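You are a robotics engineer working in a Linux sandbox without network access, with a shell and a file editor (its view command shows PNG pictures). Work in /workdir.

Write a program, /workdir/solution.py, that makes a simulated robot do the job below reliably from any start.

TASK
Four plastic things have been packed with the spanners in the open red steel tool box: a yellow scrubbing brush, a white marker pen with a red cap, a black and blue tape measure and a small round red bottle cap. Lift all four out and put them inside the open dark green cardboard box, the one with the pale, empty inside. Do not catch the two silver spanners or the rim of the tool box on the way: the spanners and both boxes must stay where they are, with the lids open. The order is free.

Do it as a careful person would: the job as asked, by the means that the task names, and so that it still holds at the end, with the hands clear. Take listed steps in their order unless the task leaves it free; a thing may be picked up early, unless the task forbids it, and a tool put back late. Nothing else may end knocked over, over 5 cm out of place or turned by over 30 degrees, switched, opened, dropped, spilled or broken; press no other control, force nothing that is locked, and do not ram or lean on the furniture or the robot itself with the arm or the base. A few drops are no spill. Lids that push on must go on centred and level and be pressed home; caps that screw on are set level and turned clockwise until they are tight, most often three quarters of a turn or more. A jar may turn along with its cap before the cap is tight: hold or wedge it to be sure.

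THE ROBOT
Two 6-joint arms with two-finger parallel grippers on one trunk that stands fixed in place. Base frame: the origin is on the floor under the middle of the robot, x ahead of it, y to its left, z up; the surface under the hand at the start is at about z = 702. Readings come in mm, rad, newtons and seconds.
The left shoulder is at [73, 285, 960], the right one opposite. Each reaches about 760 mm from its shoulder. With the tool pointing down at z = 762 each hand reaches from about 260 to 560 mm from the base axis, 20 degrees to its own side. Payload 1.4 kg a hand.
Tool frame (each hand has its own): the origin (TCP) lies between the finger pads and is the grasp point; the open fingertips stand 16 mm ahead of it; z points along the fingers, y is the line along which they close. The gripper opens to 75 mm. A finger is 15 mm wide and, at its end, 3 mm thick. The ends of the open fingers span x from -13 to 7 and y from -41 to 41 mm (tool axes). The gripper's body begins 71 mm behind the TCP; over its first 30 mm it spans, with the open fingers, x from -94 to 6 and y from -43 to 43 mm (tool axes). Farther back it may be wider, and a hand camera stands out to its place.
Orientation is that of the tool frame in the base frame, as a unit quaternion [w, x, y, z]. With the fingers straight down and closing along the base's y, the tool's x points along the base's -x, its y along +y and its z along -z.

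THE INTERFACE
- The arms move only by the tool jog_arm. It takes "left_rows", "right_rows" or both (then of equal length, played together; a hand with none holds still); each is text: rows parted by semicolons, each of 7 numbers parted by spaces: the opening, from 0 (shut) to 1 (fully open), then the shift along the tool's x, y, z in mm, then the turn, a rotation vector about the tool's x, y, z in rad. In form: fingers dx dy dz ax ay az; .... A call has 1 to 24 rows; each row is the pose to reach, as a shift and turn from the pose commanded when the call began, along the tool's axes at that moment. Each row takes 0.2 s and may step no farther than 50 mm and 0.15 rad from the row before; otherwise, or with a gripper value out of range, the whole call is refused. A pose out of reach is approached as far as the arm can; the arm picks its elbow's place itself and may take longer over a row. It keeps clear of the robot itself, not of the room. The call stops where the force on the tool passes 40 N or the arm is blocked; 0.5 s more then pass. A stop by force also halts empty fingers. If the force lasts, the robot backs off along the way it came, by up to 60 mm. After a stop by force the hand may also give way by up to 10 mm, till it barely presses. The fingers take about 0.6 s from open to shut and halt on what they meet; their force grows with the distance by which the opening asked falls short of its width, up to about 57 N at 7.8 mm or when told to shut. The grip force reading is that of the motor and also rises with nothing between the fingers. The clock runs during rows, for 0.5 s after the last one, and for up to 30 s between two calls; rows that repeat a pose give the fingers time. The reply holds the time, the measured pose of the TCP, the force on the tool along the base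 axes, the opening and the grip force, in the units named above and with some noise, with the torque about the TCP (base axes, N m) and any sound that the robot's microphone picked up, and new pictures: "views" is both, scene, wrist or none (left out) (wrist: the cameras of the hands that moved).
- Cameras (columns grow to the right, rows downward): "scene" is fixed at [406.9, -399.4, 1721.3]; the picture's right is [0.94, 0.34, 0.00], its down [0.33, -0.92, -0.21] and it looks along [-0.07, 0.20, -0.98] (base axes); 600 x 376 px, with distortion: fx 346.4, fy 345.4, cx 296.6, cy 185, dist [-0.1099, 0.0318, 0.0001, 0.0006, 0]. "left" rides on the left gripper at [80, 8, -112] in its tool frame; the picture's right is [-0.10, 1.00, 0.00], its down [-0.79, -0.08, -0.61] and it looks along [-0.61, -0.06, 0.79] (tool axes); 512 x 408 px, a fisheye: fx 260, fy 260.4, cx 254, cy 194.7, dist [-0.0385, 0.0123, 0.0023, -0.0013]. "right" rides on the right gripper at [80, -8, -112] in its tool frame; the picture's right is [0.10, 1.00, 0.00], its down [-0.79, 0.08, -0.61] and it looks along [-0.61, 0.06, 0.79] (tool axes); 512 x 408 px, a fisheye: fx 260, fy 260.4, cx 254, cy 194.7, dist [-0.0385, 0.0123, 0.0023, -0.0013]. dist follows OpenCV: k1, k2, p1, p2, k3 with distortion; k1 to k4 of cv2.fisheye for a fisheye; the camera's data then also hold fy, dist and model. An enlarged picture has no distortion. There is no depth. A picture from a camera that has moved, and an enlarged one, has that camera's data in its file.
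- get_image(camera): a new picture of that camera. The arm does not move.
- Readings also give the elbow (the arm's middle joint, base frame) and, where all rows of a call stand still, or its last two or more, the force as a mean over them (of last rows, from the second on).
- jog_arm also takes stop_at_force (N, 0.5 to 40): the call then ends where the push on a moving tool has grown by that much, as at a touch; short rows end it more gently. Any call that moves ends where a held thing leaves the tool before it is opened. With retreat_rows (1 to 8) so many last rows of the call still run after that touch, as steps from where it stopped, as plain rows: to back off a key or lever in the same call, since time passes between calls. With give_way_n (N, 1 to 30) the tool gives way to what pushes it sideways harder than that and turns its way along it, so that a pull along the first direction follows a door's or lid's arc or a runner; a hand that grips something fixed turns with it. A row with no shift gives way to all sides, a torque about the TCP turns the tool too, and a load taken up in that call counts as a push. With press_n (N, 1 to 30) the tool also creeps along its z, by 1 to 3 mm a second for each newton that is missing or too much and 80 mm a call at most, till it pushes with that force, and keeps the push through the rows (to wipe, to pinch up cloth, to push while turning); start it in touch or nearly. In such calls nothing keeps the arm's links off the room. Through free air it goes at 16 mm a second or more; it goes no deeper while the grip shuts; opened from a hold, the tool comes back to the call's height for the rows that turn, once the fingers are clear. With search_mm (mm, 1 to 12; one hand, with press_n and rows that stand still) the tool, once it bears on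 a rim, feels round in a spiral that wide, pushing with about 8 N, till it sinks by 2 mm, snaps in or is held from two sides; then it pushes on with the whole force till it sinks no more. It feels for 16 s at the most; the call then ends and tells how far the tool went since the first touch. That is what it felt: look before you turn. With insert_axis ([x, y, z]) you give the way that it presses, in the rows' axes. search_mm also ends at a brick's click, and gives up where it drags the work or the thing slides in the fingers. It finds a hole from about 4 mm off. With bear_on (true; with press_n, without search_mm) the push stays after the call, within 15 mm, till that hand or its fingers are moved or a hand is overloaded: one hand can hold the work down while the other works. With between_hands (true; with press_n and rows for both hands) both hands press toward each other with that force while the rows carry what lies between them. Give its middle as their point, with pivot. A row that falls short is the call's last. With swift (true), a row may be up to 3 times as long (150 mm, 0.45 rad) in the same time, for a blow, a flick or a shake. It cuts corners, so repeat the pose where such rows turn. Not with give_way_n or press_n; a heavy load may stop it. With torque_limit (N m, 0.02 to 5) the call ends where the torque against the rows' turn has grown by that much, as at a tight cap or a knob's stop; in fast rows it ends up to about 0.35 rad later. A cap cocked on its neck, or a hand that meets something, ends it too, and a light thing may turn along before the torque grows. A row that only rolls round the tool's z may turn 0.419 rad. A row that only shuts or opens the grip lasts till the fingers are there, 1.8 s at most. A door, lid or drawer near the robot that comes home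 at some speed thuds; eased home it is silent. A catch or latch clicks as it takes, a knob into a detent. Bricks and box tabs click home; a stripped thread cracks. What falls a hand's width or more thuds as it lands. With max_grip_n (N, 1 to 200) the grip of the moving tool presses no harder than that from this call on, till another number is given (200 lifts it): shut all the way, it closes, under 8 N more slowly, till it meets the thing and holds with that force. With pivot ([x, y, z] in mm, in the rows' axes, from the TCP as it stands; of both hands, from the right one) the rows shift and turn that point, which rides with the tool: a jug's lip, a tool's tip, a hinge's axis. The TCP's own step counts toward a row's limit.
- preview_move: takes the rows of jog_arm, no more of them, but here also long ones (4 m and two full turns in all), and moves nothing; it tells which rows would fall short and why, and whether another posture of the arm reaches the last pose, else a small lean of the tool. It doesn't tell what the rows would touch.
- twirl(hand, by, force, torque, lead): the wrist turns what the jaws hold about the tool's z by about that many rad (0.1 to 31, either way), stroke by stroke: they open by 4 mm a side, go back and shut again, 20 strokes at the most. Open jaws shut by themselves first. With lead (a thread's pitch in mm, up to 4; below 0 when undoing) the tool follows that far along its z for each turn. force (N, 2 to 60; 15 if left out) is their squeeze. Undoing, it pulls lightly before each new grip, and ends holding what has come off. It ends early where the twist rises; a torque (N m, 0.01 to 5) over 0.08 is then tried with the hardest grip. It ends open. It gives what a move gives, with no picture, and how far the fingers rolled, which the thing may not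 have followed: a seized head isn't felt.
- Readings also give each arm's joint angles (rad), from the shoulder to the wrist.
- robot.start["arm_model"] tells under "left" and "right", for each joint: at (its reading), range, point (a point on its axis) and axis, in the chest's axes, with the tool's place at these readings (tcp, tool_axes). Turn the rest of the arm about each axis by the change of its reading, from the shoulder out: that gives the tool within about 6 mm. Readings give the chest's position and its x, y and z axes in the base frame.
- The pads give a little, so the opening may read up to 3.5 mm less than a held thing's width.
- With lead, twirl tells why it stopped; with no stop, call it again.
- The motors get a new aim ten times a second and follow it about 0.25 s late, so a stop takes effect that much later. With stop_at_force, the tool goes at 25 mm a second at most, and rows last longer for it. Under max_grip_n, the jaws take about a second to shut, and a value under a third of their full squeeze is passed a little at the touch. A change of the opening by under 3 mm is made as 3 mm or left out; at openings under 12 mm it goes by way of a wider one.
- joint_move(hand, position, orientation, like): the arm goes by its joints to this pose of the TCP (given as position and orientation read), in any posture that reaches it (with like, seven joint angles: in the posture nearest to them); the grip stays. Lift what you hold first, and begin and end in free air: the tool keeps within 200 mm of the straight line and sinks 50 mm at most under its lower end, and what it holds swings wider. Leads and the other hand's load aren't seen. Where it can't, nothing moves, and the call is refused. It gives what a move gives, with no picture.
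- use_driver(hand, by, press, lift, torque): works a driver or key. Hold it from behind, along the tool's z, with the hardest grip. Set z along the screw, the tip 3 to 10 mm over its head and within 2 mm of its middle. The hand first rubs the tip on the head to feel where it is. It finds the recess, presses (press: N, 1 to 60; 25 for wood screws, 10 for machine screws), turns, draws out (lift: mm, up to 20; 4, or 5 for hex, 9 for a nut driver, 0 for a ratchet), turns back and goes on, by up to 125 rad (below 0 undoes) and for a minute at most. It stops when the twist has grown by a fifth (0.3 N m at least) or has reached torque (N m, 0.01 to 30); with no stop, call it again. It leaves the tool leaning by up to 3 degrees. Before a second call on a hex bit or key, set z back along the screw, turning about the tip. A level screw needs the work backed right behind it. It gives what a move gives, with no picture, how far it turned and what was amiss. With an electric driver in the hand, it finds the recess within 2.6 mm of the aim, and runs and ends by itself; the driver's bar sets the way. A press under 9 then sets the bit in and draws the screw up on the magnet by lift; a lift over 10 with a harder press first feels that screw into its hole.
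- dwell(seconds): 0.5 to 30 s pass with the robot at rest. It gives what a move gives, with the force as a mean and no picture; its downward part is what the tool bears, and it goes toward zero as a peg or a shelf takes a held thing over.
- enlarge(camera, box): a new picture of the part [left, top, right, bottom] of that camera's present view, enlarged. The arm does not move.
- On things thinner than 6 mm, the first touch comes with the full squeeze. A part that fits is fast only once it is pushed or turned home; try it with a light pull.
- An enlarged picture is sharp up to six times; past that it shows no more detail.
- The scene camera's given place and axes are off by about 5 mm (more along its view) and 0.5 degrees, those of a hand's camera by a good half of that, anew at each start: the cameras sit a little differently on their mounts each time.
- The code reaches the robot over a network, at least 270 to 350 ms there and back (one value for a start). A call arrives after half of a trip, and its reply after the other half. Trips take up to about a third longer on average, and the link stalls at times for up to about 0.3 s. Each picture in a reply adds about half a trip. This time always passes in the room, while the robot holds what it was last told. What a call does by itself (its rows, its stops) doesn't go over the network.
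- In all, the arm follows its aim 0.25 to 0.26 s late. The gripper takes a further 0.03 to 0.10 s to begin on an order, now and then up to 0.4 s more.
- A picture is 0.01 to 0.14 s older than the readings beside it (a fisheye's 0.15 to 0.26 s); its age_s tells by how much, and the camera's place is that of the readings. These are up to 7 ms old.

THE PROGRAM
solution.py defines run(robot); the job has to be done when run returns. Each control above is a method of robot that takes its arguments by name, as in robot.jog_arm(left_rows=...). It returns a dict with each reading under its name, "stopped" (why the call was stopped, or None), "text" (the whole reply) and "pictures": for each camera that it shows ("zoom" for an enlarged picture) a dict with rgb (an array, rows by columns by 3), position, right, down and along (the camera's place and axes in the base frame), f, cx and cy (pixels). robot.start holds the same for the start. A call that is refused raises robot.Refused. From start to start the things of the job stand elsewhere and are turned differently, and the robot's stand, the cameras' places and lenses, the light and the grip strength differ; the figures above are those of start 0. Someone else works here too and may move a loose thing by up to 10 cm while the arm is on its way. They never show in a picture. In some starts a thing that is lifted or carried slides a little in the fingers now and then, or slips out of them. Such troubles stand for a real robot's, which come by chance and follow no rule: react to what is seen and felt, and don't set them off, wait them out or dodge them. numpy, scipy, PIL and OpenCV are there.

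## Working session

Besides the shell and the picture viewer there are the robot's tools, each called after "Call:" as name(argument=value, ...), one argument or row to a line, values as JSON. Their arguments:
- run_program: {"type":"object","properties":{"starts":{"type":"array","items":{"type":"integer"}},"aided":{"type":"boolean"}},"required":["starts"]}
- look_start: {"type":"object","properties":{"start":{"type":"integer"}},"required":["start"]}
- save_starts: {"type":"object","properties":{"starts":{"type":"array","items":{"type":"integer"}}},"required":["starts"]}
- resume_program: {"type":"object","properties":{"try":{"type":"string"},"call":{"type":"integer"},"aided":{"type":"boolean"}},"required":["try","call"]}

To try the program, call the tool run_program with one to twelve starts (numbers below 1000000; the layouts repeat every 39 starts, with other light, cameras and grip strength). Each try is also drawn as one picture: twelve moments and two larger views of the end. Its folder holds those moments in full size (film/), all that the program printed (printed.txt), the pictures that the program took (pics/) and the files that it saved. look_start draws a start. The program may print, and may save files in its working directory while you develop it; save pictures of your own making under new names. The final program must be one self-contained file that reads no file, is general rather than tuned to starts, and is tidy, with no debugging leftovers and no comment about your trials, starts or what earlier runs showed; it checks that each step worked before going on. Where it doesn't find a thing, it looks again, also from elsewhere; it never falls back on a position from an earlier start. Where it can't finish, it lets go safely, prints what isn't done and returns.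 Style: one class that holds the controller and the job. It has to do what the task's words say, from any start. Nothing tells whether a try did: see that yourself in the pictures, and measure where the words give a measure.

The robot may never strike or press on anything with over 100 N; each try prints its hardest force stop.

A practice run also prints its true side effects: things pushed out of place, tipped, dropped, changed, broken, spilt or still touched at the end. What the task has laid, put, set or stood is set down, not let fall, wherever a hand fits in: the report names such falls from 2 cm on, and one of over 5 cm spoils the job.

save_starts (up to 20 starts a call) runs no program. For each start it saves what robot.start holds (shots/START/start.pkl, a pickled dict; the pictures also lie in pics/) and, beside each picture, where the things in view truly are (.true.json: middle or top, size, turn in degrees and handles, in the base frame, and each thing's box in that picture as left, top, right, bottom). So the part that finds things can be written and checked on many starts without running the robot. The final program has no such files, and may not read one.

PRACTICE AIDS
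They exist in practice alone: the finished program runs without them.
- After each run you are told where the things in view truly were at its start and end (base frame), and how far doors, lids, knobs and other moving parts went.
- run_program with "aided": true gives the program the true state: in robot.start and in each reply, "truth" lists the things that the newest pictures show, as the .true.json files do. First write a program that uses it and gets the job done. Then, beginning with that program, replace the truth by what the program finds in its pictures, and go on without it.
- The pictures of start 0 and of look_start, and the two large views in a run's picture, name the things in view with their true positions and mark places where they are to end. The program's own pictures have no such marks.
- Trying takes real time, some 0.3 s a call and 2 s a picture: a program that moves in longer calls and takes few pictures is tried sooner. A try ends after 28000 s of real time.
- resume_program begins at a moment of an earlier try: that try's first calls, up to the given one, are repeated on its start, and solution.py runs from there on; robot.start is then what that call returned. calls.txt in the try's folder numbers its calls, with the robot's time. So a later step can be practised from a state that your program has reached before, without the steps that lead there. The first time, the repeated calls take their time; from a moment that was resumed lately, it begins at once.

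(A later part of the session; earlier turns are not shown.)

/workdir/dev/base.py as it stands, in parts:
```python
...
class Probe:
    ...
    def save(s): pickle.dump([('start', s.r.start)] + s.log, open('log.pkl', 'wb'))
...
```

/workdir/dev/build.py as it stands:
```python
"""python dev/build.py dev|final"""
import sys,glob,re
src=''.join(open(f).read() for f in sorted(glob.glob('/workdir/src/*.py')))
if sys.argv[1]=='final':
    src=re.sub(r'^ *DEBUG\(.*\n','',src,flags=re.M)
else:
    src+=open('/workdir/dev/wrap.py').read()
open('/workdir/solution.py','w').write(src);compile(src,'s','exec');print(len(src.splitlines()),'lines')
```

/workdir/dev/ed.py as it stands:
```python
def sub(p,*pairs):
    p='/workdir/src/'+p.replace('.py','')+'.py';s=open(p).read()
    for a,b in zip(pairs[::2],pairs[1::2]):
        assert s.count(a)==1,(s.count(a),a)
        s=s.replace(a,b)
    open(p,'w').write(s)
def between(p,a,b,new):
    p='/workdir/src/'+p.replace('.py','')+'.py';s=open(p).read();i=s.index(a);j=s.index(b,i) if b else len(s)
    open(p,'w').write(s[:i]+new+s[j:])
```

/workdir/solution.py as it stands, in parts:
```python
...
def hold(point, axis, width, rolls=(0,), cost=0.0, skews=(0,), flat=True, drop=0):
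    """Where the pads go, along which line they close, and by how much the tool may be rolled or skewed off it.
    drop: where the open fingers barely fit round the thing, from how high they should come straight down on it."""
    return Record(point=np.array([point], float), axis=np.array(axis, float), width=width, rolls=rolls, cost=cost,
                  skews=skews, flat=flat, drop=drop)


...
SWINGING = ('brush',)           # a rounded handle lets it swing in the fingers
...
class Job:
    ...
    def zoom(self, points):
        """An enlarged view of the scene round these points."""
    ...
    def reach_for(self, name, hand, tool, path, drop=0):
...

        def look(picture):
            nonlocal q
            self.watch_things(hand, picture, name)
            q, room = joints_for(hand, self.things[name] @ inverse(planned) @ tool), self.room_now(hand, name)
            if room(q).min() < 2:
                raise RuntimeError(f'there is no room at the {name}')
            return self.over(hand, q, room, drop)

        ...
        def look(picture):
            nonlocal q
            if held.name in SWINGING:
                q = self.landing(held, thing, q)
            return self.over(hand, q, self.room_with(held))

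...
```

```bash
cd /workdir; grep -v -E "recheck|register|map (card|steel)" runs/043_start854713/debug.txt | cut -c1-150 | head -130; cat /tmp/shift.txt | tail -30 | cut -c1-190
```

```text
[3 1117s] bottle [ 615.5 -300.9] 6853.68
[3 1117s] bottle [ 189.9 -214.1] 1733.65
[3 1117s] found tape measure steel [438.   94.3 705. ] 138.74 1.0
[3 1117s] found long spanner steel [548.2  39.3 705. ] -91.72 1.0
[3 1117s] found brush card [ 277.7 -213.2  705. ] -59.66 1.0
[5 1164s] box [-2.3 -6.9 -6.3] 0.96
[8 1184s] found bottle cap steel [346.7 -49.  716. ] -15.08 1.0
[8 1184s] found short spanner steel [442.6  13.2 705. ] 86.72 1.0
[9 1184s] fingers [-5.5 -0.1  4.4] 0.91
[11 1201s] pack [('tape', 17.1), ('mark', 50.8), ('bott', 57.3)] 300.48
[11 1201s] pack [('tape', 17.6), ('mark', 47.6), ('bott', 33.6)] 269.45
[11 1201s] move tape measure right 5.71 17.65 width 32 to [ 344.1 -184.6  705. ]
[12 1201s] fingers [-1.   0.6  0.4] 0.91
[20 1262s] grip tape measure 0.0 [ 0.6 -0.9 -0.9]
[23 1276s] PRINT Trouble: the right hand did not get hold of the tape measure
[23 1276s] 
[26 1276s] found tape measure steel [441.8 129.  720. ] 163.17 0.0
[28 1290s] box [-6.9  1.4 -5.2] 0.98
[31 1306s] found bottle cap steel [345.8 -50.1 716. ] -13.31 1.0
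[37 1354s] pack [('tape', 55.1), ('mark', 51.6), ('bott', 30.2)] 443.97
[37 1354s] pack [('tape', 65.1), ('mark', 49.2), ('bott', 29.3)] 434.72
[37 1354s] move tape measure right 29.03 65.08 width 68 to [ 369.7 -172.3  720. ]
[47 1426s] grip tape measure 73.5 [-0.9 -0.1  0.8]
[49 1436s] box [-1.6 -3.   2.9] 0.95
[50 1440s] box [-1.6  2.7 -0.4] 0.87
[51 1443s] box [-1.6  0.7  0.5] 0.95
[51 1443s] straight down True
[53 1448s] put tape measure [-1.6 -0.1 -4. ] [0.5, -0.2, 1.7] 72.3
[60 1462s] found short spanner steel [443.    3.3 705. ] -95.44 1.0
[60 1462s] found brush card [ 270.8 -211.6  705. ] -61.69 1.0
[60 1462s] found tape measure card [ 306.8 -169.1  720. ] -141.96 0.0
[62 1476s] box [-1.6  1.1 -3.1] 0.95
[63 1482s] box [-1.5 -0.9  1.7] 0.97
[66 1497s] box [-2.  -9.7  2.3] 0.91
[74 1554s] drag bottle cap left 3.97 4.57 [15.6 88.6] [48.5 24.3]
[90 1645s] box [-3.7  1.9 -0.4] 0.97
[93 1661s] box [ 1.9 -5.5  0.2] 0.94
[94 1669s] found bottle cap steel [349.8 -50.5 716. ] -4.17 1.0
[103 1734s] drag bottle cap left 3.96 4.49 [15.6 88.6] [48.3 24.2]
[119 1823s] box [ 3.3 -1.5 -2.5] 0.93
[120 1826s] box [-2.9  1.2  2.4] 0.94
[123 1841s] box [-1.  -2.9  1. ] 0.95
[124 1848s] found bottle cap steel [352.7 -64.8 716. ] -10.61 1.0
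[128 1900s] drag bottle cap left 4.47 5.42 [15.6 88.6] [51.4 25.7]
[146 1997s] box [ 0.8  1.8 -1.2] 0.97
[149 2013s] box [ 2.  -4.3  0.2] 0.91
[150 2018s] box [3.4 1.6 0.9] 0.92
[151 2025s] found bottle cap steel [396.5 -76.4 716. ] -12.97 1.0
[159 2099s] drag bottle cap left 5.58 7.93 [-15.6  88.6] [51.2 25.6]
[167 2160s] PRINT Trouble: the left arm is 31 mm off its path
[167 2160s] 
[174 2188s] box [ 0.5  3.  -0.1] 0.97
[175 2194s] box [ 3.7 -1.6 -0.3] 0.97
[176 2200s] box [-2.3 -1.3  1.4] 0.93
[179 2217s] found bottle cap steel [393.1   7.8 725. ] 135.16 0.0
[190 2301s] drag bottle cap left 3.11 17.89 [-6.9 39.4] [28.9 14.5]
[204 2372s] found bottle cap steel [385.3  32.5 716. ] 10.05 1.0
[206 2384s] box [-4.1  3.2  0.3] 0.95
[207 2389s] box [ 1.2 -1.5 -0.1] 0.95
[210 2406s] box [ 0.5 -6.1  0.5] 0.96
[216 2463s] pack [('mark', 49.4), ('bott', 51.5)] 102.81
[216 2463s] move bottle cap right 4.85 51.53 width 40 to [ 337.9 -188.4  749. ]
[222 2519s] grip bottle cap 39.2 [-0.8  0.1 -1. ]
[223 2524s] box [ 4.2 -4.8 -1.9] 0.93
[224 2527s] box [-0.3  3.4 -0. ] 0.88
[224 2527s] straight down True
[226 2531s] put bottle cap [ 0.9  0.6 -1.6] [0.5, 0.9, 4.9] 38.6
[235 2556s] box [-6.3 -0.7 -1.2] 0.97
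[238 2571s] box [-4.4 -5.5  0.1] 0.93
[250 2651s] box [ 0.1  1.8 -1.2] 0.94
[251 2656s] box [-0.1 -3.   0.8] 0.95
[254 2672s] box [-0.9 -3.9  4.4] 0.96
[267 2754s] box [-4.1  0.1 -6. ] 0.96
[270 2770s] box [-1.3 -1.4  5.5] 0.96
[281 2840s] box [0.2 4.1 0.7] 0.97
[282 2845s] box [-1.6 -1.6  1.6] 0.94
[298 2940s] box [-2.1 -0.9 -0.5] 0.94
[299 2945s] box [-1.5 -2.6 -0.2] 0.94
[302 2961s] box [ 1.9 -2.8  2.2] 0.97
[313 3030s] box [ 4.3  4.3 -0.9] 0.93
[316 3046s] box [ 0.8 -1.7  5.3] 0.97
[330 3138s] box [-2.5  1.9 -5.1] 0.97
[333 3154s] box [-2.   0.2 -0.3] 0.97
[344 3221s] box [ 2.   5.1 -1.6] 0.94
[345 3226s] box [-1.3 -2.2  0.4] 0.94
[359 3307s] box [-1.1  2.2 -1.5] 0.95
[362 3323s] box [ 3.4 -5.9  3.2] 0.93
[368 3388s] PRINT Not in the green box: marker pen
[368 3388s] end real 4124 cpu 1409
8 | mark r16 11+4 | tape r32 4+8 | bott r40 4+7 | brus l26 8+10 r39 [7,6]  106s
10 | mark r16 3+2 | tape r32 1+7 | bott r40 4+8 r20 | brus r26 1+9 r11 [8,5]  116s
11 | mark r16 7+2 | tape r32 1+12 | bott r40 3+9 | brus r26 6+14 r32 [8,5]  86s
12 | mark r16 4+8 r26 | tape r32 1+5 | bott r40 4+7 r20 | brus r26 2+10 r11 [9,7]  109s
13 | mark r16 3+6 r26 | tape r32 1+5 | bott r40 4+7 r20 | brus r26 1+9 r11 [8,6]  109s
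14 | mark r16 3+6 r26 | tape r32 1+5 | bott r40 4+8 r20 | brus r26 5+10 r11 [9,6]  110s
15 | mark r16 3+3 | tape r32 1+5 | bott r40 4+6 | brus r26 2+12 r22 [7,5]  103s
17 | mark r16 3+2 | tape r32 1+7 | bott r40 4+7 | brus r26 2+11 r11 [9,6]  106s
18 | mark r16 10+2 | drag tape l 2>11 | tape r32 7+4 | drag bott l 5>13 | bott r40 4+9 | tape r68 13+6 REPACK | brus r26 5+22 r22 [4,2]  202s
19 | mark r16 5+9 r20 | tape r32 1+3 | bott r40 4+7 r10 | brus r26 2+8 r22 [11,8]  113s
20 | mark l16 6+8 r20 | tape l32 2+4 | bott l40 5+14 r20 | brus l26 3+12 r32 [10,7]  97s
21 | mark r16 3+2 | tape r32 1+8 | bott r40 4+7 | brus r26 1+10 r11 [10,6]  110s
22 | mark r16 3+6 | tape r32 1+9 | bott r40 4+7 | brus r26 2+10 [8,4]  100s
23 | mark r16 3+3 | tape r32 1+9 | bott r40 4+7 | brus r26 1+11 [6,4]  101s
24 | mark r16 5+8 r20 | tape r32 1+5 | bott r40 4+7 r20 | brus r26 4+9 r33 [8,8]  100s
25 | mark r16 13+9 r12 | tape r32 5+2 | bott r40 8+6 r10 | brus l26 14+4 r45 RELAY | brus r26 6+15 r32 [10,5]  81s
26 | mark r16 9+6 | tape r68 13+5 | drag bott r 3>7 | bott r40 2+10 r20 | brus r26 1+6 r11 [9,9]  134s
27 | mark r16 4+8 r20 | tape r32 1+3 | bott r40 4+6 r10 | brus r26 4+13 r32 [8,7]  90s
28 | mark r16 7+5 | drag tape l 1>7 | tape r32 6+12 | drag bott l 4>4 | bott r40 2+6 r20 | brus r26 2+12 r22 [8,8]  218s
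29 | mark r16 6+7 r25 | tape r32 1+4 | bott r40 6+9 r10 | brus r26 8+14 r38 [11,7]  112s
30 | mark r16 5+6 r19 | tape r32 1+4 | bott r40 4+10 r20 | brus r26 4+8 r22 [11,8]  158s
31 | mark r16 4+8 r26 | tape r32 1+4 | bott r40 4+7 r20 | brus r26 2+8 r22 [10,9]  138s
32 | mark l16 6+10 r38 | tape r32 15+4 | drag bott l 2>5 | bott r40 2+7 r20 | brus l26 2+9 r22 [10,8]  149s
33 | mark l16 6+9 r26 | drag tape l 1>8 | tape l32 7+4 | drag bott l 3>12 | bott l40 4+10 r10 | brus l26 8+15 r32 [8,8]  179s
34 | mark l16 4+6 r19 | tape l32 1+5 | bott l40 6+9 r20 | brus l26 4+12 r32 [10,8]  93s
35 | mark r16 4+7 r26 | tape r32 1+4 | bott r40 4+7 r20 | brus r26 1+7 r11 [10,7]  125s
36 | mark l16 11+9 r38 | tape l32 2+1 RELAY | tape r32 3+4 | bott l40 11+12 r20 | brus l26 13+11 r11 [11,9]  120s
37 | mark r16 7+7 r26 | tape r32 1+4 | bott r40 5+9 r20 | brus r26 3+9 r22 [10,6]  124s
38 | mark r16 11+6 r13 | tape r32 13+3 | drag bott l 2>6 | bott r40 3+7 r20 | brus l26 4+10 r22 [9,7]  136s
55 | mark r16 16+3 r12 | drag tape l 1>9 | tape r32 6+12 | drag bott l 4>7 | bott r40 3+9 | brus r26 7+11 r32 [10,7]  141s
```

```bash
cd /workdir && grep -c LEFT /tmp/shift.txt; rm -rf src_v14; cp -r src src_v14; python dev/build.py final; python dev/unused.py; awk 'length>120{print FILENAME": "FNR}' solution.py; grep -n -E "DEBUG|traceback|pickle|open\(" solution.py; cp solution.py dev/final_5.py
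```

```text
0
2014 lines
method __init__
top run
local look picture
fields []
undefined []
342         holds=[hold((3, 0, 73), (0, 1, 0), 26, (0, -11, 11, -22, 22, -33, 33, -39, 39, -45, 45), 0, (-10, 0, 10), False),
solution.py: 342
```

```bash
cd /workdir && cat > dev/e1.py <<'EOF'
from ed import *
sub('a_geom',"""        holds=[hold((3, 0, 73), (0, 1, 0), 26, (0, -11, 11, -22, 22, -33, 33, -39, 39, -45, 45), 0, (-10, 0, 10), False),
""","""        holds=[hold((3, 0, 73), (0, 1, 0), 26, (0, -11, 11, -22, 22, -33, 33, -39, 39, -45, 45), 0, (-10, 0, 10),
                    flat=False),
""")
sub('f_act',"""        def look(picture):
            nonlocal q
            if held.name in SWINGING:""","""        def look(_):
            nonlocal q
            if held.name in SWINGING:""")
EOF
./py dev/e1.py; rm -rf src_v14; cp -r src src_v14; python dev/build.py final; python dev/unused.py; awk 'length>120{print FILENAME": "FNR}' solution.py; cp solution.py dev/final_5.py; pgrep -af python | head
```

```text
2015 lines
method __init__
top run
fields []
undefined []
```

Call:
run_program(
  starts=[827939,385934,279947,438929,85767,300610,836518,559060,844241,57457],
)

```text
start 827939: the program ran to its end; ended at 342 s after 82 calls; force stops 0; side effects: none; picture: runs/044_start827939/film.png
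truly, at the start (base frame, mm): scrubbing brush middle [697.0, 53.0, 747.0], turned -90.0 degrees; green brake pad box middle [427.0, -223.0, 737.0], turned -112.0 degrees; marker pen middle [577.0, 50.0, 714.0], turned -90.0 degrees; tape measure middle [466.0, 90.0, 738.0], turned -90.0 degrees; lid middle [467.0, 0.0, 716.0], turned -90.0 degrees; spanner middle [642.0, 87.0, 709.0], turned -90.0 degrees; spanner middle [527.0, 60.0, 708.0], turned -90.0 degrees; left tool box latch middle [447.0, -59.0, 764.0], turned to 0.0 degrees (shut 0.0, open 60.0); tool box lid middle [587.0, 236.0, 896.0], turned to 100.0 degrees (shut 0.0, open 100.0); green brake pad box lid middle [576.0, -286.0, 840.0], turned to 150.0 degrees (shut 0.0, open 150.0); red tool box middle [587.0, 70.0, 740.0], turned 0.0 degrees; fuel bottle cap middle [700.0, -250.0, 886.0], turned -90.0 degrees
truly, at the end (base frame, mm): scrubbing brush middle [460.0, -240.0, 747.0], turned -118.0 degrees; green brake pad box middle [427.0, -223.0, 737.0], turned -112.0 degrees; marker pen middle [399.0, -185.0, 715.0], turned -105.0 degrees; tape measure middle [435.0, -169.0, 738.0], turned -110.0 degrees; lid middle [365.0, -282.0, 716.0], turned -112.0 degrees; spanner middle [642.0, 87.0, 709.0], turned -90.0 degrees; spanner middle [527.0, 60.0, 708.0], turned -90.0 degrees
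truly, parts that move: left tool box latch turns from 0 (shut) to 60 (open) degrees: 0 at the start, 0 to 0 on the way, 0 at the end; tool box lid turns from 0 (shut) to 100 (open) degrees: 100 at the start, 100 to 100 on the way, 100 at the end; green brake pad box lid turns from 0 (shut) to 150 (open) degrees: 150 at the start, 150 to 150 on the way, 150 at the end; right tool box latch turns from 0 (shut) to 60 (open) degrees: 0 at the start, 0 to 0 on the way, 0 at the end
All four things are in the green box.

start 385934: the program ran to its end; ended at 419 s after 101 calls; force stops 0; side effects: none; picture: runs/044_start385934/film.png
truly, at the start (base frame, mm): scrubbing brush middle [535.0, 186.0, 747.0], turned -45.0 degrees; green brake pad box middle [585.0, -128.0, 737.0], turned 173.0 degrees; marker pen middle [453.0, 99.0, 714.0], turned -45.0 degrees; tape measure middle [346.0, 49.0, 738.0], turned -45.0 degrees; lid middle [410.0, -14.0, 716.0], turned -45.0 degrees; spanner middle [472.0, 172.0, 709.0], turned -45.0 degrees; spanner middle [410.0, 71.0, 708.0], turned -45.0 degrees; tool box lid middle [328.0, 238.0, 896.0], turned to 100.0 degrees (shut 0.0, open 100.0); spark plugs carton middle [311.0, 488.0, 729.0], turned -54.0 degrees; left tool box latch middle [438.0, -70.0, 764.0], turned to 0.0 degrees (shut 0.0, open 60.0); green brake pad box lid middle [565.0, -288.0, 840.0], turned to 150.0 degrees (shut 0.0, open 150.0); red tool box middle [445.0, 120.0, 740.0], turned 45.0 degrees; rubber stamp middle [537.0, 622.0, 741.0], turned -35.0 degrees
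truly, at the end (base frame, mm): scrubbing brush middle [572.0, -95.0, 747.0], turned -8.0 degrees; green brake pad box middle [585.0, -126.0, 737.0], turned 173.0 degrees; marker pen middle [564.0, -180.0, 715.0], turned -179.0 degrees; tape measure middle [524.0, -139.0, 738.0], turned -11.0 degrees; lid middle [656.0, -141.0, 716.0], turned -11.0 degrees; spanner middle [472.0, 172.0, 709.0], turned -45.0 degrees; spanner middle [410.0, 71.0, 708.0], turned -45.0 degrees; tool box lid middle [328.0, 238.0, 896.0], turned to 100.0 degrees (shut 0.0, open 100.0); spark plugs carton middle [311.0, 488.0, 729.0], turned -54.0 degrees; rubber mallet middle [-77.0, 634.0, 732.0], turned -81.0 degrees
truly, parts that move: tool box lid turns from 0 (shut) to 100 (open) degrees: 100 at the start, 100 to 100 on the way, 100 at the end; left tool box latch turns from 0 (shut) to 60 (open) degrees: 0 at the start, 0 to 0 on the way, 0 at the end; green brake pad box lid turns from 0 (shut) to 150 (open) degrees: 150 at the start, 150 to 150 on the way, 150 at the end; right tool box latch turns from 0 (shut) to 60 (open) degrees: 0 at the start, 0 to 0 on the way, 0 at the end; crimper anvil slides from 0 (shut) to 11 (open) mm: -0 at the start, -0 to -0 on the way, -0 at the end; crimper jaws turns from 0 (shut) to 6 (open) degrees: -0 at the start, -0 to -0 on the way, -0 at the end
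Trouble: the brush is not where it was
All four things are in the green box.

start 279947: the program ran to its end; ended at 331 s after 71 calls; force stops 0; side effects: none; picture: runs/044_start279947/film.png
truly, at the start (base frame, mm): scrubbing brush middle [651.0, -47.0, 747.0], turned -90.0 degrees; green brake pad box middle [420.0, -379.0, 737.0], turned 153.0 degrees; marker pen middle [531.0, -50.0, 714.0], turned -90.0 degrees; tape measure middle [420.0, -10.0, 738.0], turned -90.0 degrees; lid middle [421.0, -100.0, 716.0], turned -90.0 degrees; spanner middle [596.0, -13.0, 709.0], turned -90.0 degrees; spanner middle [481.0, -40.0, 708.0], turned -90.0 degrees; left tool box latch middle [401.0, -159.0, 764.0], turned to 0.0 degrees (shut 0.0, open 60.0); green brake pad box lid middle [346.0, -522.0, 840.0], turned to 150.0 degrees (shut 0.0, open 150.0); fuel bottle cap middle [700.0, -350.0, 886.0], turned -90.0 degrees; tool box lid middle [541.0, 136.0, 896.0], turned to 100.0 degrees (shut 0.0, open 100.0); red tool box middle [541.0, -30.0, 740.0], turned 0.0 degrees; right tool box latch middle [681.0, -159.0, 764.0], turned to 0.0 degrees (shut 0.0, open 60.0); fuel bottle middle [700.0, -350.0, 797.0], turned -90.0 degrees; rubber mallet middle [494.0, 603.0, 732.0], turned -126.0 degrees; crimper anvil middle [618.0, 644.0, 819.0], slid to -0.0 (shut 0.0, open 11.0)
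truly, at the end (base frame, mm): scrubbing brush middle [411.0, -412.0, 747.0], turned 147.0 degrees; green brake pad box middle [420.0, -382.0, 737.0], turned 153.0 degrees; marker pen middle [458.0, -339.0, 713.0], turned 160.0 degrees; tape measure middle [481.0, -394.0, 738.0], turned 150.0 degrees; lid middle [359.0, -330.0, 716.0], turned 170.0 degrees; spanner middle [596.0, -13.0, 709.0], turned -90.0 degrees; spanner middle [481.0, -40.0, 708.0], turned -90.0 degrees; green brake pad box lid middle [346.0, -525.0, 840.0], turned to 150.0 degrees (shut 0.0, open 150.0)
truly, parts that move: left tool box latch turns from 0 (shut) to 60 (open) degrees: 0 at the start, 0 to 0 on the way, 0 at the end; green brake pad box lid turns from 0 (shut) to 150 (open) degrees: 150 at the start, 150 to 150 on the way, 150 at the end; tool box lid turns from 0 (shut) to 100 (open) degrees: 100 at the start, 100 to 100 on the way, 100 at the end; right tool box latch turns from 0 (shut) to 60 (open) degrees: 0 at the start, 0 to 0 on the way, 0 at the end; crimper anvil slides from 0 (shut) to 11 (open) mm: -0 at the start, -0 to -0 on the way, -0 at the end; crimper jaws turns from 0 (shut) to 6 (open) degrees: -0 at the start, -0 to -0 on the way, -0 at the end; parts scale tare button slides from 0 (shut) to 2 (open) mm: -0 at the start, -0 to -0 on the way, -0 at the end
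All four things are in the green box.

start 438929: the program ran to its end; ended at 327 s after 71 calls; force stops 0; side effects: none; picture: runs/044_start438929/film.png
truly, at the start (base frame, mm): scrubbing brush middle [510.0, -145.0, 747.0], turned -90.0 degrees; green brake pad box middle [388.0, -477.0, 737.0], turned -104.0 degrees; marker pen middle [390.0, -148.0, 714.0], turned -90.0 degrees; tape measure middle [279.0, -108.0, 738.0], turned -90.0 degrees; lid middle [280.0, -198.0, 716.0], turned -90.0 degrees; spanner middle [455.0, -111.0, 709.0], turned -90.0 degrees; spanner middle [340.0, -138.0, 708.0], turned -90.0 degrees; left tool box latch middle [260.0, -257.0, 764.0], turned to 0.0 degrees (shut 0.0, open 60.0); tool box lid middle [400.0, 38.0, 896.0], turned to 100.0 degrees (shut 0.0, open 100.0); red tool box middle [400.0, -128.0, 740.0], turned 0.0 degrees; right tool box latch middle [540.0, -257.0, 764.0], turned to 0.0 degrees (shut 0.0, open 60.0); fuel bottle cap middle [600.0, -300.0, 886.0], turned -90.0 degrees; spark plugs carton middle [565.0, 275.0, 729.0], turned -99.0 degrees; green brake pad box lid middle [545.0, -516.0, 840.0], turned to 150.0 degrees (shut 0.0, open 150.0); fuel bottle middle [600.0, -300.0, 797.0], turned -90.0 degrees; funnel middle [620.0, -440.0, 752.0], turned -90.0 degrees
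truly, at the end (base frame, mm): scrubbing brush middle [420.0, -486.0, 747.0], turned -108.0 degrees; green brake pad box middle [388.0, -477.0, 737.0], turned -103.0 degrees; marker pen middle [335.0, -441.0, 713.0], turned -102.0 degrees; tape measure middle [378.0, -434.0, 738.0], turned -109.0 degrees; lid middle [339.0, -541.0, 716.0], turned -94.0 degrees; spanner middle [455.0, -111.0, 709.0], turned -90.0 degrees; spanner middle [340.0, -138.0, 708.0], turned -90.0 degrees; left tool box latch middle [260.0, -257.0, 764.0], turned to 0.0 degrees (shut 0.0, open 60.0)
truly, parts that move: left tool box latch turns from 0 (shut) to 60 (open) degrees: 0 at the start, 0 to 0 on the way, 0 at the end; tool box lid turns from 0 (shut) to 100 (open) degrees: 100 at the start, 100 to 100 on the way, 100 at the end; right tool box latch turns from 0 (shut) to 60 (open) degrees: 0 at the start, 0 to 0 on the way, 0 at the end; green brake pad box lid turns from 0 (shut) to 150 (open) degrees: 150 at the start, 150 to 150 on the way, 150 at the end; parts scale tare button slides from 0 (shut) to 2 (open) mm: -0 at the start, -0 to -0 on the way, -0 at the end
All four things are in the green box.

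start 85767: the program ran to its end; ended at 332 s after 75 calls; force stops 0; side effects: none; picture: runs/044_start85767/film.png
truly, at the start (base frame, mm): scrubbing brush middle [608.0, 3.0, 747.0], turned -90.0 degrees; green brake pad box middle [386.0, -321.0, 737.0], turned -127.0 degrees; marker pen middle [488.0, 0.0, 714.0], turned -90.0 degrees; tape measure middle [377.0, 40.0, 738.0], turned -90.0 degrees; lid middle [378.0, -50.0, 716.0], turned -90.0 degrees; spanner middle [553.0, 37.0, 709.0], turned -90.0 degrees; spanner middle [438.0, 10.0, 708.0], turned -90.0 degrees; tool box lid middle [498.0, 186.0, 896.0], turned to 100.0 degrees (shut 0.0, open 100.0); left tool box latch middle [358.0, -109.0, 764.0], turned to 0.0 degrees (shut 0.0, open 60.0); red tool box middle [498.0, 20.0, 740.0], turned 0.0 degrees; green brake pad box lid middle [515.0, -419.0, 840.0], turned to 150.0 degrees (shut 0.0, open 150.0); fuel bottle cap middle [650.0, -300.0, 886.0], turned -90.0 degrees; right tool box latch middle [638.0, -109.0, 764.0], turned to 0.0 degrees (shut 0.0, open 60.0)
truly, at the end (base frame, mm): scrubbing brush middle [414.0, -349.0, 747.0], turned -131.0 degrees; green brake pad box middle [386.0, -321.0, 737.0], turned -127.0 degrees; marker pen middle [360.0, -286.0, 714.0], turned 63.0 degrees; tape measure middle [411.0, -269.0, 738.0], turned -127.0 degrees; lid middle [312.0, -364.0, 716.0], turned -120.0 degrees; spanner middle [553.0, 37.0, 709.0], turned -90.0 degrees; spanner middle [438.0, 10.0, 708.0], turned -90.0 degrees; green brake pad box lid middle [515.0, -419.0, 840.0], turned to 150.0 degrees (shut 0.0, open 150.0)
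truly, parts that move: tool box lid turns from 0 (shut) to 100 (open) degrees: 100 at the start, 100 to 100 on the way, 100 at the end; left tool box latch turns from 0 (shut) to 60 (open) degrees: 0 at the start, 0 to 0 on the way, 0 at the end; green brake pad box lid turns from 0 (shut) to 150 (open) degrees: 150 at the start, 149.9 to 150 on the way, 150 at the end; right tool box latch turns from 0 (shut) to 60 (open) degrees: 0 at the start, 0 to 0 on the way, 0 at the end
All four things are in the green box.

start 300610: the program ran to its end; ended at 330 s after 73 calls; force stops 0; side effects: none; picture: runs/044_start300610/film.png
truly, at the start (base frame, mm): scrubbing brush middle [560.0, -103.0, 747.0], turned -90.0 degrees; green brake pad box middle [466.0, -417.0, 737.0], turned 14.0 degrees; marker pen middle [440.0, -106.0, 714.0], turned -90.0 degrees; tape measure middle [329.0, -66.0, 738.0], turned -90.0 degrees; lid middle [330.0, -156.0, 716.0], turned -90.0 degrees; spanner middle [505.0, -69.0, 709.0], turned -90.0 degrees; spanner middle [390.0, -96.0, 708.0], turned -90.0 degrees; tool box lid middle [450.0, 80.0, 896.0], turned to 100.0 degrees (shut 0.0, open 100.0); green brake pad box lid middle [427.0, -260.0, 840.0], turned to 150.0 degrees (shut 0.0, open 150.0); left tool box latch middle [310.0, -215.0, 764.0], turned to 0.0 degrees (shut 0.0, open 60.0); red tool box middle [450.0, -86.0, 740.0], turned 0.0 degrees; right tool box latch middle [590.0, -215.0, 764.0], turned to 0.0 degrees (shut 0.0, open 60.0); fuel bottle cap middle [650.0, -300.0, 886.0], turned -90.0 degrees; fuel bottle middle [650.0, -300.0, 797.0], turned -90.0 degrees
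truly, at the end (base frame, mm): scrubbing brush middle [488.0, -452.0, 747.0], turned -168.0 degrees; green brake pad box middle [466.0, -417.0, 737.0], turned 15.0 degrees; marker pen middle [496.0, -403.0, 715.0], turned 13.0 degrees; tape measure middle [401.0, -408.0, 738.0], turned 79.0 degrees; lid middle [486.0, -365.0, 716.0], turned 156.0 degrees; spanner middle [505.0, -69.0, 709.0], turned -90.0 degrees; spanner middle [390.0, -96.0, 708.0], turned -90.0 degrees; green brake pad box lid middle [427.0, -260.0, 840.0], turned to 150.0 degrees (shut 0.0, open 150.0)
truly, parts that move: tool box lid turns from 0 (shut) to 100 (open) degrees: 100 at the start, 100 to 100 on the way, 100 at the end; green brake pad box lid turns from 0 (shut) to 150 (open) degrees: 150 at the start, 150 to 150 on the way, 150 at the end; left tool box latch turns from 0 (shut) to 60 (open) degrees: 0 at the start, 0 to 0 on the way, 0 at the end; right tool box latch turns from 0 (shut) to 60 (open) degrees: 0 at the start, 0 to 0 on the way, 0 at the end; parts scale tare button slides from 0 (shut) to 2 (open) mm: -0 at the start, -0 to -0 on the way, -0 at the end
All four things are in the green box.

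start 836518: the program ran to its end; ended at 337 s after 74 calls; force stops 0; side effects: none; picture: runs/044_start836518/film.png
truly, at the start (base frame, mm): scrubbing brush middle [653.0, 3.0, 747.0], turned -90.0 degrees; green brake pad box middle [471.0, -354.0, 737.0], turned 83.0 degrees; marker pen middle [533.0, 0.0, 714.0], turned -90.0 degrees; tape measure middle [422.0, 40.0, 738.0], turned -90.0 degrees; lid middle [423.0, -50.0, 716.0], turned -90.0 degrees; spanner middle [598.0, 37.0, 709.0], turned -90.0 degrees; spanner middle [483.0, 10.0, 708.0], turned -90.0 degrees; green brake pad box lid middle [311.0, -332.0, 840.0], turned to 149.9 degrees (shut 0.0, open 150.0); tool box lid middle [543.0, 186.0, 896.0], turned to 100.0 degrees (shut 0.0, open 100.0); left tool box latch middle [403.0, -109.0, 764.0], turned to 0.0 degrees (shut 0.0, open 60.0); red tool box middle [543.0, 20.0, 740.0], turned 0.0 degrees; fuel bottle cap middle [650.0, -300.0, 886.0], turned -90.0 degrees; fuel bottle middle [650.0, -300.0, 797.0], turned -90.0 degrees; right tool box latch middle [683.0, -109.0, 764.0], turned to 0.0 degrees (shut 0.0, open 60.0)
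truly, at the end (base frame, mm): scrubbing brush middle [501.0, -367.0, 747.0], turned -103.0 degrees; green brake pad box middle [471.0, -354.0, 737.0], turned 83.0 degrees; marker pen middle [427.0, -328.0, 714.0], turned -91.0 degrees; tape measure middle [465.0, -294.0, 738.0], turned 80.0 degrees; lid middle [428.0, -427.0, 716.0], turned -88.0 degrees; spanner middle [598.0, 37.0, 709.0], turned -90.0 degrees; spanner middle [483.0, 10.0, 708.0], turned -90.0 degrees; green brake pad box lid middle [311.0, -332.0, 840.0], turned to 150.0 degrees (shut 0.0, open 150.0)
truly, parts that move: green brake pad box lid turns from 0 (shut) to 150 (open) degrees: 149.9 at the start, 149.9 to 150 on the way, 150 at the end; tool box lid turns from 0 (shut) to 100 (open) degrees: 100 at the start, 100 to 100 on the way, 100 at the end; left tool box latch turns from 0 (shut) to 60 (open) degrees: 0 at the start, 0 to 0 on the way, 0 at the end; right tool box latch turns from 0 (shut) to 60 (open) degrees: 0 at the start, 0 to 0 on the way, 0 at the end; parts scale tare button slides from 0 (shut) to 2 (open) mm: -0 at the start, -0 to -0 on the way, -0 at the end
All four things are in the green box.

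start 559060: the program ran to its end; ended at 345 s after 80 calls; force stops 0; side effects: none; picture: runs/044_start559060/film.png
truly, at the start (base frame, mm): scrubbing brush middle [712.0, 253.0, 747.0], turned -90.0 degrees; green brake pad box middle [445.0, -73.0, 737.0], turned 97.0 degrees; marker pen middle [592.0, 250.0, 714.0], turned -90.0 degrees; tape measure middle [482.0, 290.0, 738.0], turned -90.0 degrees; lid middle [482.0, 200.0, 716.0], turned -90.0 degrees; spanner middle [657.0, 287.0, 709.0], turned -90.0 degrees; spanner middle [542.0, 260.0, 708.0], turned -90.0 degrees; green brake pad box lid middle [284.0, -90.0, 840.0], turned to 150.0 degrees (shut 0.0, open 150.0); left tool box latch middle [462.0, 141.0, 764.0], turned to 0.0 degrees (shut 0.0, open 60.0); tool box lid middle [602.0, 436.0, 896.0], turned to 100.0 degrees (shut 0.0, open 100.0); red tool box middle [602.0, 270.0, 740.0], turned 0.0 degrees; fuel bottle cap middle [700.0, -50.0, 886.0], turned -90.0 degrees
truly, at the end (base frame, mm): scrubbing brush middle [416.0, -86.0, 747.0], turned -77.0 degrees; green brake pad box middle [443.0, -74.0, 737.0], turned 97.0 degrees; marker pen middle [487.0, -46.0, 714.0], turned 99.0 degrees; tape measure middle [449.0, -16.0, 738.0], turned 100.0 degrees; lid middle [481.0, -147.0, 716.0], turned -101.0 degrees; spanner middle [657.0, 287.0, 709.0], turned -90.0 degrees; spanner middle [542.0, 260.0, 708.0], turned -90.0 degrees
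truly, parts that move: green brake pad box lid turns from 0 (shut) to 150 (open) degrees: 150 at the start, 150 to 150 on the way, 150 at the end; left tool box latch turns from 0 (shut) to 60 (open) degrees: 0 at the start, 0 to 0 on the way, 0 at the end; tool box lid turns from 0 (shut) to 100 (open) degrees: 100 at the start, 100 to 100 on the way, 100 at the end; right tool box latch turns from 0 (shut) to 60 (open) degrees: 0 at the start, 0 to 0 on the way, 0 at the end; parts scale tare button slides from 0 (shut) to 2 (open) mm: -0 at the start, -0 to -0 on the way, -0 at the end
All four things are in the green box.

start 844241: the program ran to its end; ended at 387 s after 87 calls; force stops 0; side effects: none; picture: runs/044_start844241/film.png
truly, at the start (base frame, mm): scrubbing brush middle [697.0, 53.0, 747.0], turned -90.0 degrees; green brake pad box middle [427.0, -223.0, 737.0], turned -112.0 degrees; marker pen middle [577.0, 50.0, 714.0], turned -90.0 degrees; tape measure middle [466.0, 90.0, 738.0], turned -90.0 degrees; lid middle [467.0, 0.0, 716.0], turned -90.0 degrees; spanner middle [642.0, 87.0, 709.0], turned -90.0 degrees; spanner middle [527.0, 60.0, 708.0], turned -90.0 degrees; left tool box latch middle [447.0, -59.0, 764.0], turned to 0.0 degrees (shut 0.0, open 60.0); tool box lid middle [587.0, 236.0, 896.0], turned to 100.0 degrees (shut 0.0, open 100.0); red tool box middle [587.0, 70.0, 740.0], turned 0.0 degrees; green brake pad box lid middle [576.0, -286.0, 840.0], turned to 150.0 degrees (shut 0.0, open 150.0)
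truly, at the end (base frame, mm): scrubbing brush middle [466.0, -222.0, 747.0], turned -117.0 degrees; green brake pad box middle [427.0, -223.0, 737.0], turned -112.0 degrees; marker pen middle [400.0, -280.0, 715.0], turned 137.0 degrees; tape measure middle [428.0, -170.0, 738.0], turned -118.0 degrees; lid middle [400.0, -221.0, 716.0], turned -109.0 degrees; spanner middle [642.0, 87.0, 709.0], turned -90.0 degrees; spanner middle [527.0, 60.0, 708.0], turned -90.0 degrees
truly, parts that move: left tool box latch turns from 0 (shut) to 60 (open) degrees: 0 at the start, 0 to 0 on the way, 0 at the end; tool box lid turns from 0 (shut) to 100 (open) degrees: 100 at the start, 100 to 100 on the way, 100 at the end; green brake pad box lid turns from 0 (shut) to 150 (open) degrees: 150 at the start, 150 to 150 on the way, 150 at the end; right tool box latch turns from 0 (shut) to 60 (open) degrees: 0 at the start, 0 to 0 on the way, 0 at the end
Trouble: there is no clear path for the left arm
All four things are in the green box.

start 57457: the program ran to its end; ended at 524 s after 117 calls; force stops 0; side effects: none; picture: runs/044_start57457/film.png
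truly, at the start (base frame, mm): scrubbing brush middle [510.0, -38.0, 747.0], turned -90.0 degrees; green brake pad box middle [383.0, -359.0, 737.0], turned -121.0 degrees; marker pen middle [390.0, -41.0, 714.0], turned -90.0 degrees; tape measure middle [279.0, -1.0, 738.0], turned -90.0 degrees; lid middle [280.0, -91.0, 716.0], turned -90.0 degrees; spanner middle [455.0, -4.0, 709.0], turned -90.0 degrees; spanner middle [340.0, -31.0, 708.0], turned -90.0 degrees; left tool box latch middle [260.0, -150.0, 764.0], turned to 0.0 degrees (shut 0.0, open 60.0); tool box lid middle [400.0, 145.0, 896.0], turned to 100.0 degrees (shut 0.0, open 100.0); fuel bottle cap middle [600.0, -300.0, 886.0], turned -90.0 degrees; green brake pad box lid middle [521.0, -442.0, 840.0], turned to 150.0 degrees (shut 0.0, open 150.0); right tool box latch middle [540.0, -150.0, 764.0], turned to 0.0 degrees (shut 0.0, open 60.0); fuel bottle middle [600.0, -300.0, 797.0], turned -90.0 degrees; red tool box middle [400.0, -21.0, 740.0], turned 0.0 degrees; spark plugs carton middle [565.0, 275.0, 729.0], turned -99.0 degrees; crimper anvil middle [519.0, 694.0, 819.0], slid to -0.0 (shut 0.0, open 11.0)
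truly, at the end (base frame, mm): scrubbing brush middle [348.0, -343.0, 747.0], turned -116.0 degrees; green brake pad box middle [383.0, -359.0, 737.0], turned -121.0 degrees; marker pen middle [434.0, -357.0, 714.0], turned 69.0 degrees; tape measure middle [404.0, -345.0, 738.0], turned -112.0 degrees; lid middle [369.0, -438.0, 716.0], turned -113.0 degrees; spanner middle [455.0, -4.0, 709.0], turned -91.0 degrees; spanner middle [340.0, -31.0, 708.0], turned -90.0 degrees
truly, parts that move: left tool box latch turns from 0 (shut) to 60 (open) degrees: 0 at the start, 0 to 0 on the way, 0 at the end; tool box lid turns from 0 (shut) to 100 (open) degrees: 100 at the start, 100 to 100 on the way, 100 at the end; green brake pad box lid turns from 0 (shut) to 150 (open) degrees: 150 at the start, 149.9 to 150 on the way, 150 at the end; right tool box latch turns from 0 (shut) to 60 (open) degrees: 0 at the start, 0 to 0 on the way, 0 at the end; crimper anvil slides from 0 (shut) to 11 (open) mm: -0 at the start, -0 to -0 on the way, -0 at the end; crimper jaws turns from 0 (shut) to 6 (open) degrees: -0 at the start, -0 to -0 on the way, -0 at the end; parts scale tare button slides from 0 (shut) to 2 (open) mm: -0 at the start, -0 to -0 on the way, -0 at the end
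Trouble: the marker pen is not where it was
Trouble: the right arm was stopped: stopped in row 6 (right hand): the held thing left the tool; the commanded pose is now the measured one
Trouble: the right arm was stopped: stopped in row 7 (right hand): the held thing left the tool; the commanded pose is now the measured one
All four things are in the green box.
```

```bash
cd /workdir && cmp solution.py dev/final_5.py && echo "solution.py == final_5" && cat > /tmp/chk.py <<'EOF'
import numpy as np
R={827939:((427,-223,-112),(460,-240,747),(399,-185,715),(435,-169,738),(365,-282,716)),
385934:((585,-126,173),(572,-95,747),(564,-180,715),(524,-139,738),(656,-141,716)),
279947:((420,-382,153),(411,-412,747),(458,-339,713),(481,-394,738),(359,-330,716)),
438929:((388,-477,-103),(420,-486,747),(335,-441,713),(378,-434,738),(339,-541,716)),
85767:((386,-321,-127),(414,-349,747),(360,-286,714),(411,-269,738),(312,-364,716)),
300610:((466,-417,15),(488,-452,747),(496,-403,715),(401,-408,738),(486,-365,716)),
836518:((471,-354,83),(501,-367,747),(427,-328,714),(465,-294,738),(428,-427,716)),
559060:((443,-74,97),(416,-86,747),(487,-46,714),(449,-16,738),(481,-147,716)),
844241:((427,-223,-112),(466,-222,747),(400,-280,715),(428,-170,738),(400,-221,716)),
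57457:((383,-359,-121),(348,-343,747),(434,-357,714),(404,-345,738),(369,-438,716))}
for s,(b,*ts) in R.items():
    a=np.radians(b[2]);M=np.array([[np.cos(a),np.sin(a)],[-np.sin(a),np.cos(a)]])
    L=np.array([M@(np.array(t[:2])-b[:2]) for t in ts])
    print(s,L.round().astype(int).tolist(),'inside' if (np.abs(L)<[106,74]).all() else 'OUT')
EOF
python /tmp/chk.py; for s in 385934 844241 57457; do echo == $s; cat runs/044_start$s/printed.txt; ls runs/044_start$s/pics/*.png | xargs -n1 basename | sed 's/.png//' | tr '\n' ' '; echo; done
python - <<'EOF'
import glob
from PIL import Image, ImageDraw
S=[827939,385934,279947,438929,85767,300610,836518,559060,844241,57457]
W=Image.new('RGB',(5*320,2*300))
for i,s in enumerate(S):
    z=sorted(glob.glob(f'/workdir/runs/044_start{s}/pics/*zoom.png'))
    im=Image.open(z[-2]).convert('RGB');im.thumbnail((318,298));ImageDraw.Draw(im).text((3,3),str(s),fill='yellow')
    W.paste(im,(i%5*320,i//5*300))
W.save('/workdir/v/end044.png')
EOF
```

```text
solution.py == final_5
827939 [[3, 37], [-25, -40], [-53, -13], [78, -35]] inside
385934 [[17, -29], [14, 56], [59, 20], [-72, 6]] inside
279947 [[-6, 31], [-14, -56], [-60, -17], [78, -19]] inside
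438929 [[2, 33], [-23, -60], [-40, -19], [73, -33]] inside
85767 [[6, 39], [-12, -42], [-57, -11], [79, -33]] inside
300610 [[12, -40], [33, 6], [-60, 26], [33, 45]] inside
836518 [[-9, -31], [20, 47], [59, 13], [-78, 34]] inside
559060 [[-9, 28], [22, -47], [57, -13], [-77, -29]] inside
844241 [[-16, 36], [63, -4], [-50, -19], [8, -26]] inside
57457 [[4, -38], [-28, 43], [-23, 11], [75, 29]] inside
== 385934
Trouble: the brush is not where it was
All four things are in the green box.
000_left 000_right 000_scene 004_scene 005_zoom 007_zoom 009_right 011_right 016_right 017_right 022_right 024_right 033_scene 034_zoom 035_zoom 038_right 040_right 043_right 045_right 053_scene 054_zoom 055_zoom 058_right 060_right 064_right 066_right 074_scene 075_zoom 076_zoom 080_right 083_scene 084_zoom 085_zoom 086_left 087_left 090_left 091_left 095_left 097_left 105_scene 106_zoom 107_zoom 110_right 112_right 115_right 116_right 124_scene 125_zoom 126_zoom 
== 844241
Trouble: there is no clear path for the left arm
All four things are in the green box.
000_left 000_right 000_scene 005_scene 006_zoom 008_zoom 010_right 012_right 015_right 017_right 024_right 025_right 034_scene 035_zoom 036_zoom 041_right 042_right 047_right 048_right 057_scene 058_zoom 059_zoom 063_right 065_right 070_right 072_right 080_scene 081_zoom 082_zoom 083_left 084_left 087_left 091_scene 092_zoom 093_zoom 097_left 098_left 101_left 102_left 111_scene 112_zoom 113_zoom 
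== 57457
Trouble: the marker pen is not where it was
Trouble: the right arm was stopped: stopped in row 6 (right hand): the held thing left the tool; the commanded pose is now the measured one
Trouble: the right arm was stopped: stopped in row 7 (right hand): the held thing left the tool; the commanded pose is now the measured one
All four things are in the green box.
000_left 000_right 000_scene 004_scene 005_zoom 007_zoom 008_right 010_right 013_right 015_right 019_scene 020_zoom 021_zoom 024_right 026_right 031_right 032_right 040_scene 041_zoom 042_zoom 045_right 047_right 050_right 052_right 060_scene 061_zoom 062_zoom 065_right 066_right 071_right 072_right 080_scene 081_zoom 082_zoom 084_right 086_right 089_right 091_scene 092_zoom 093_zoom 097_right 098_right 101_right 103_scene 104_zoom 105_zoom 107_right 109_right 112_right 113_right 122_scene 123_zoom 124_zoom 126_right 127_right 131_right 132_right 138_scene 139_zoom 140_zoom 
```

View /workdir/v/end044.png

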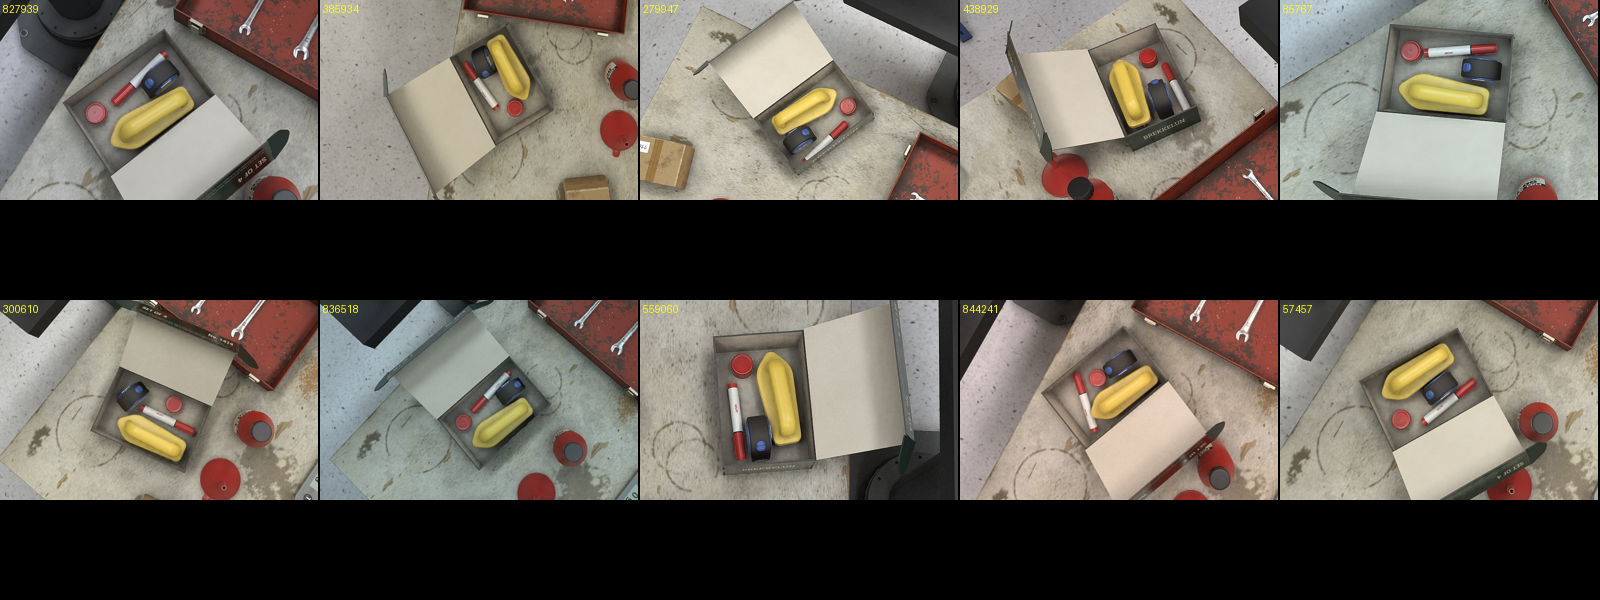

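View /workdir/runs/044_start57457/film.png

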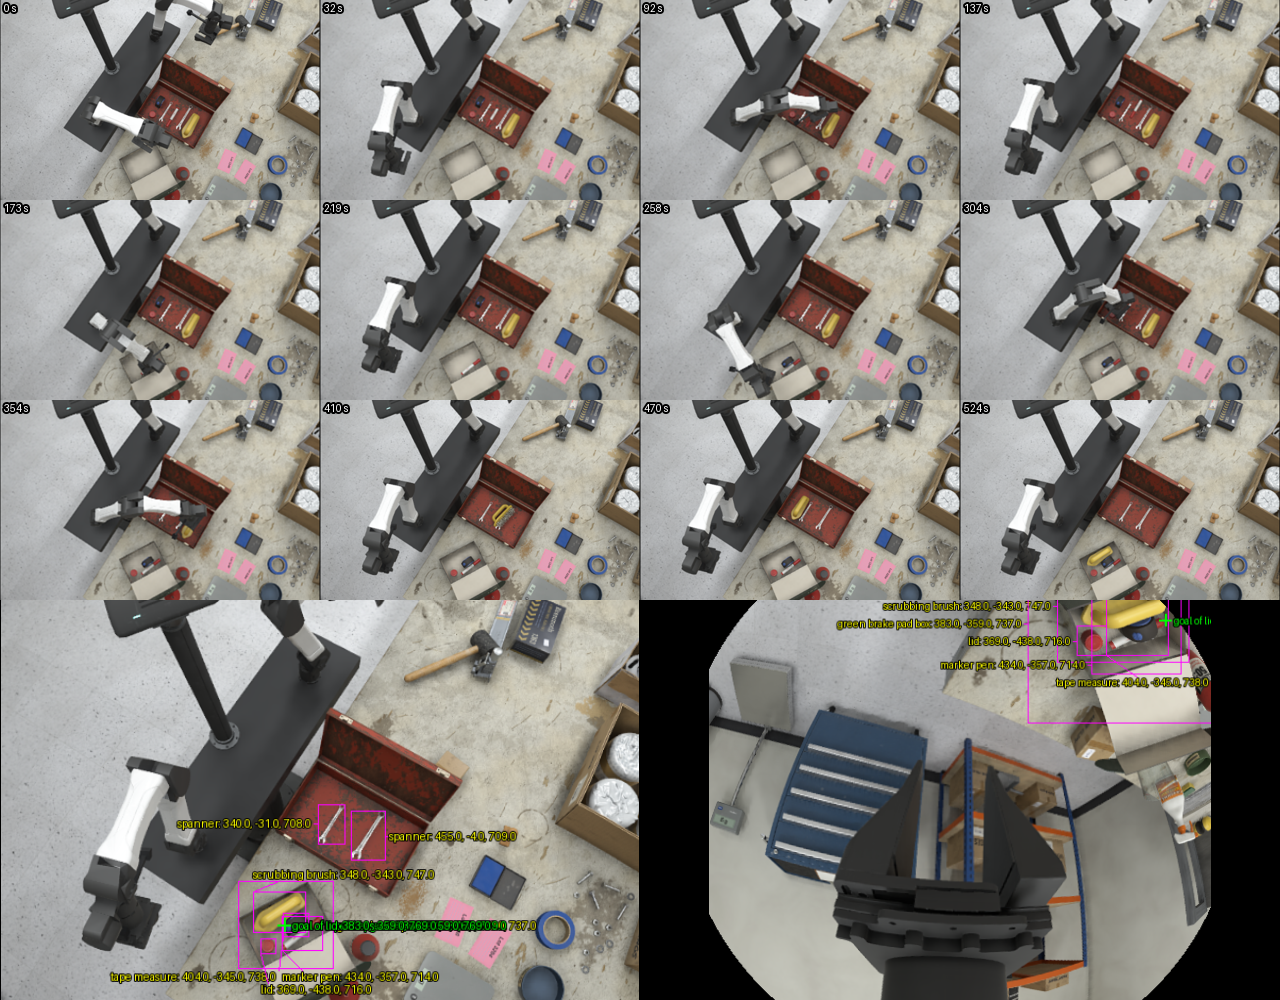

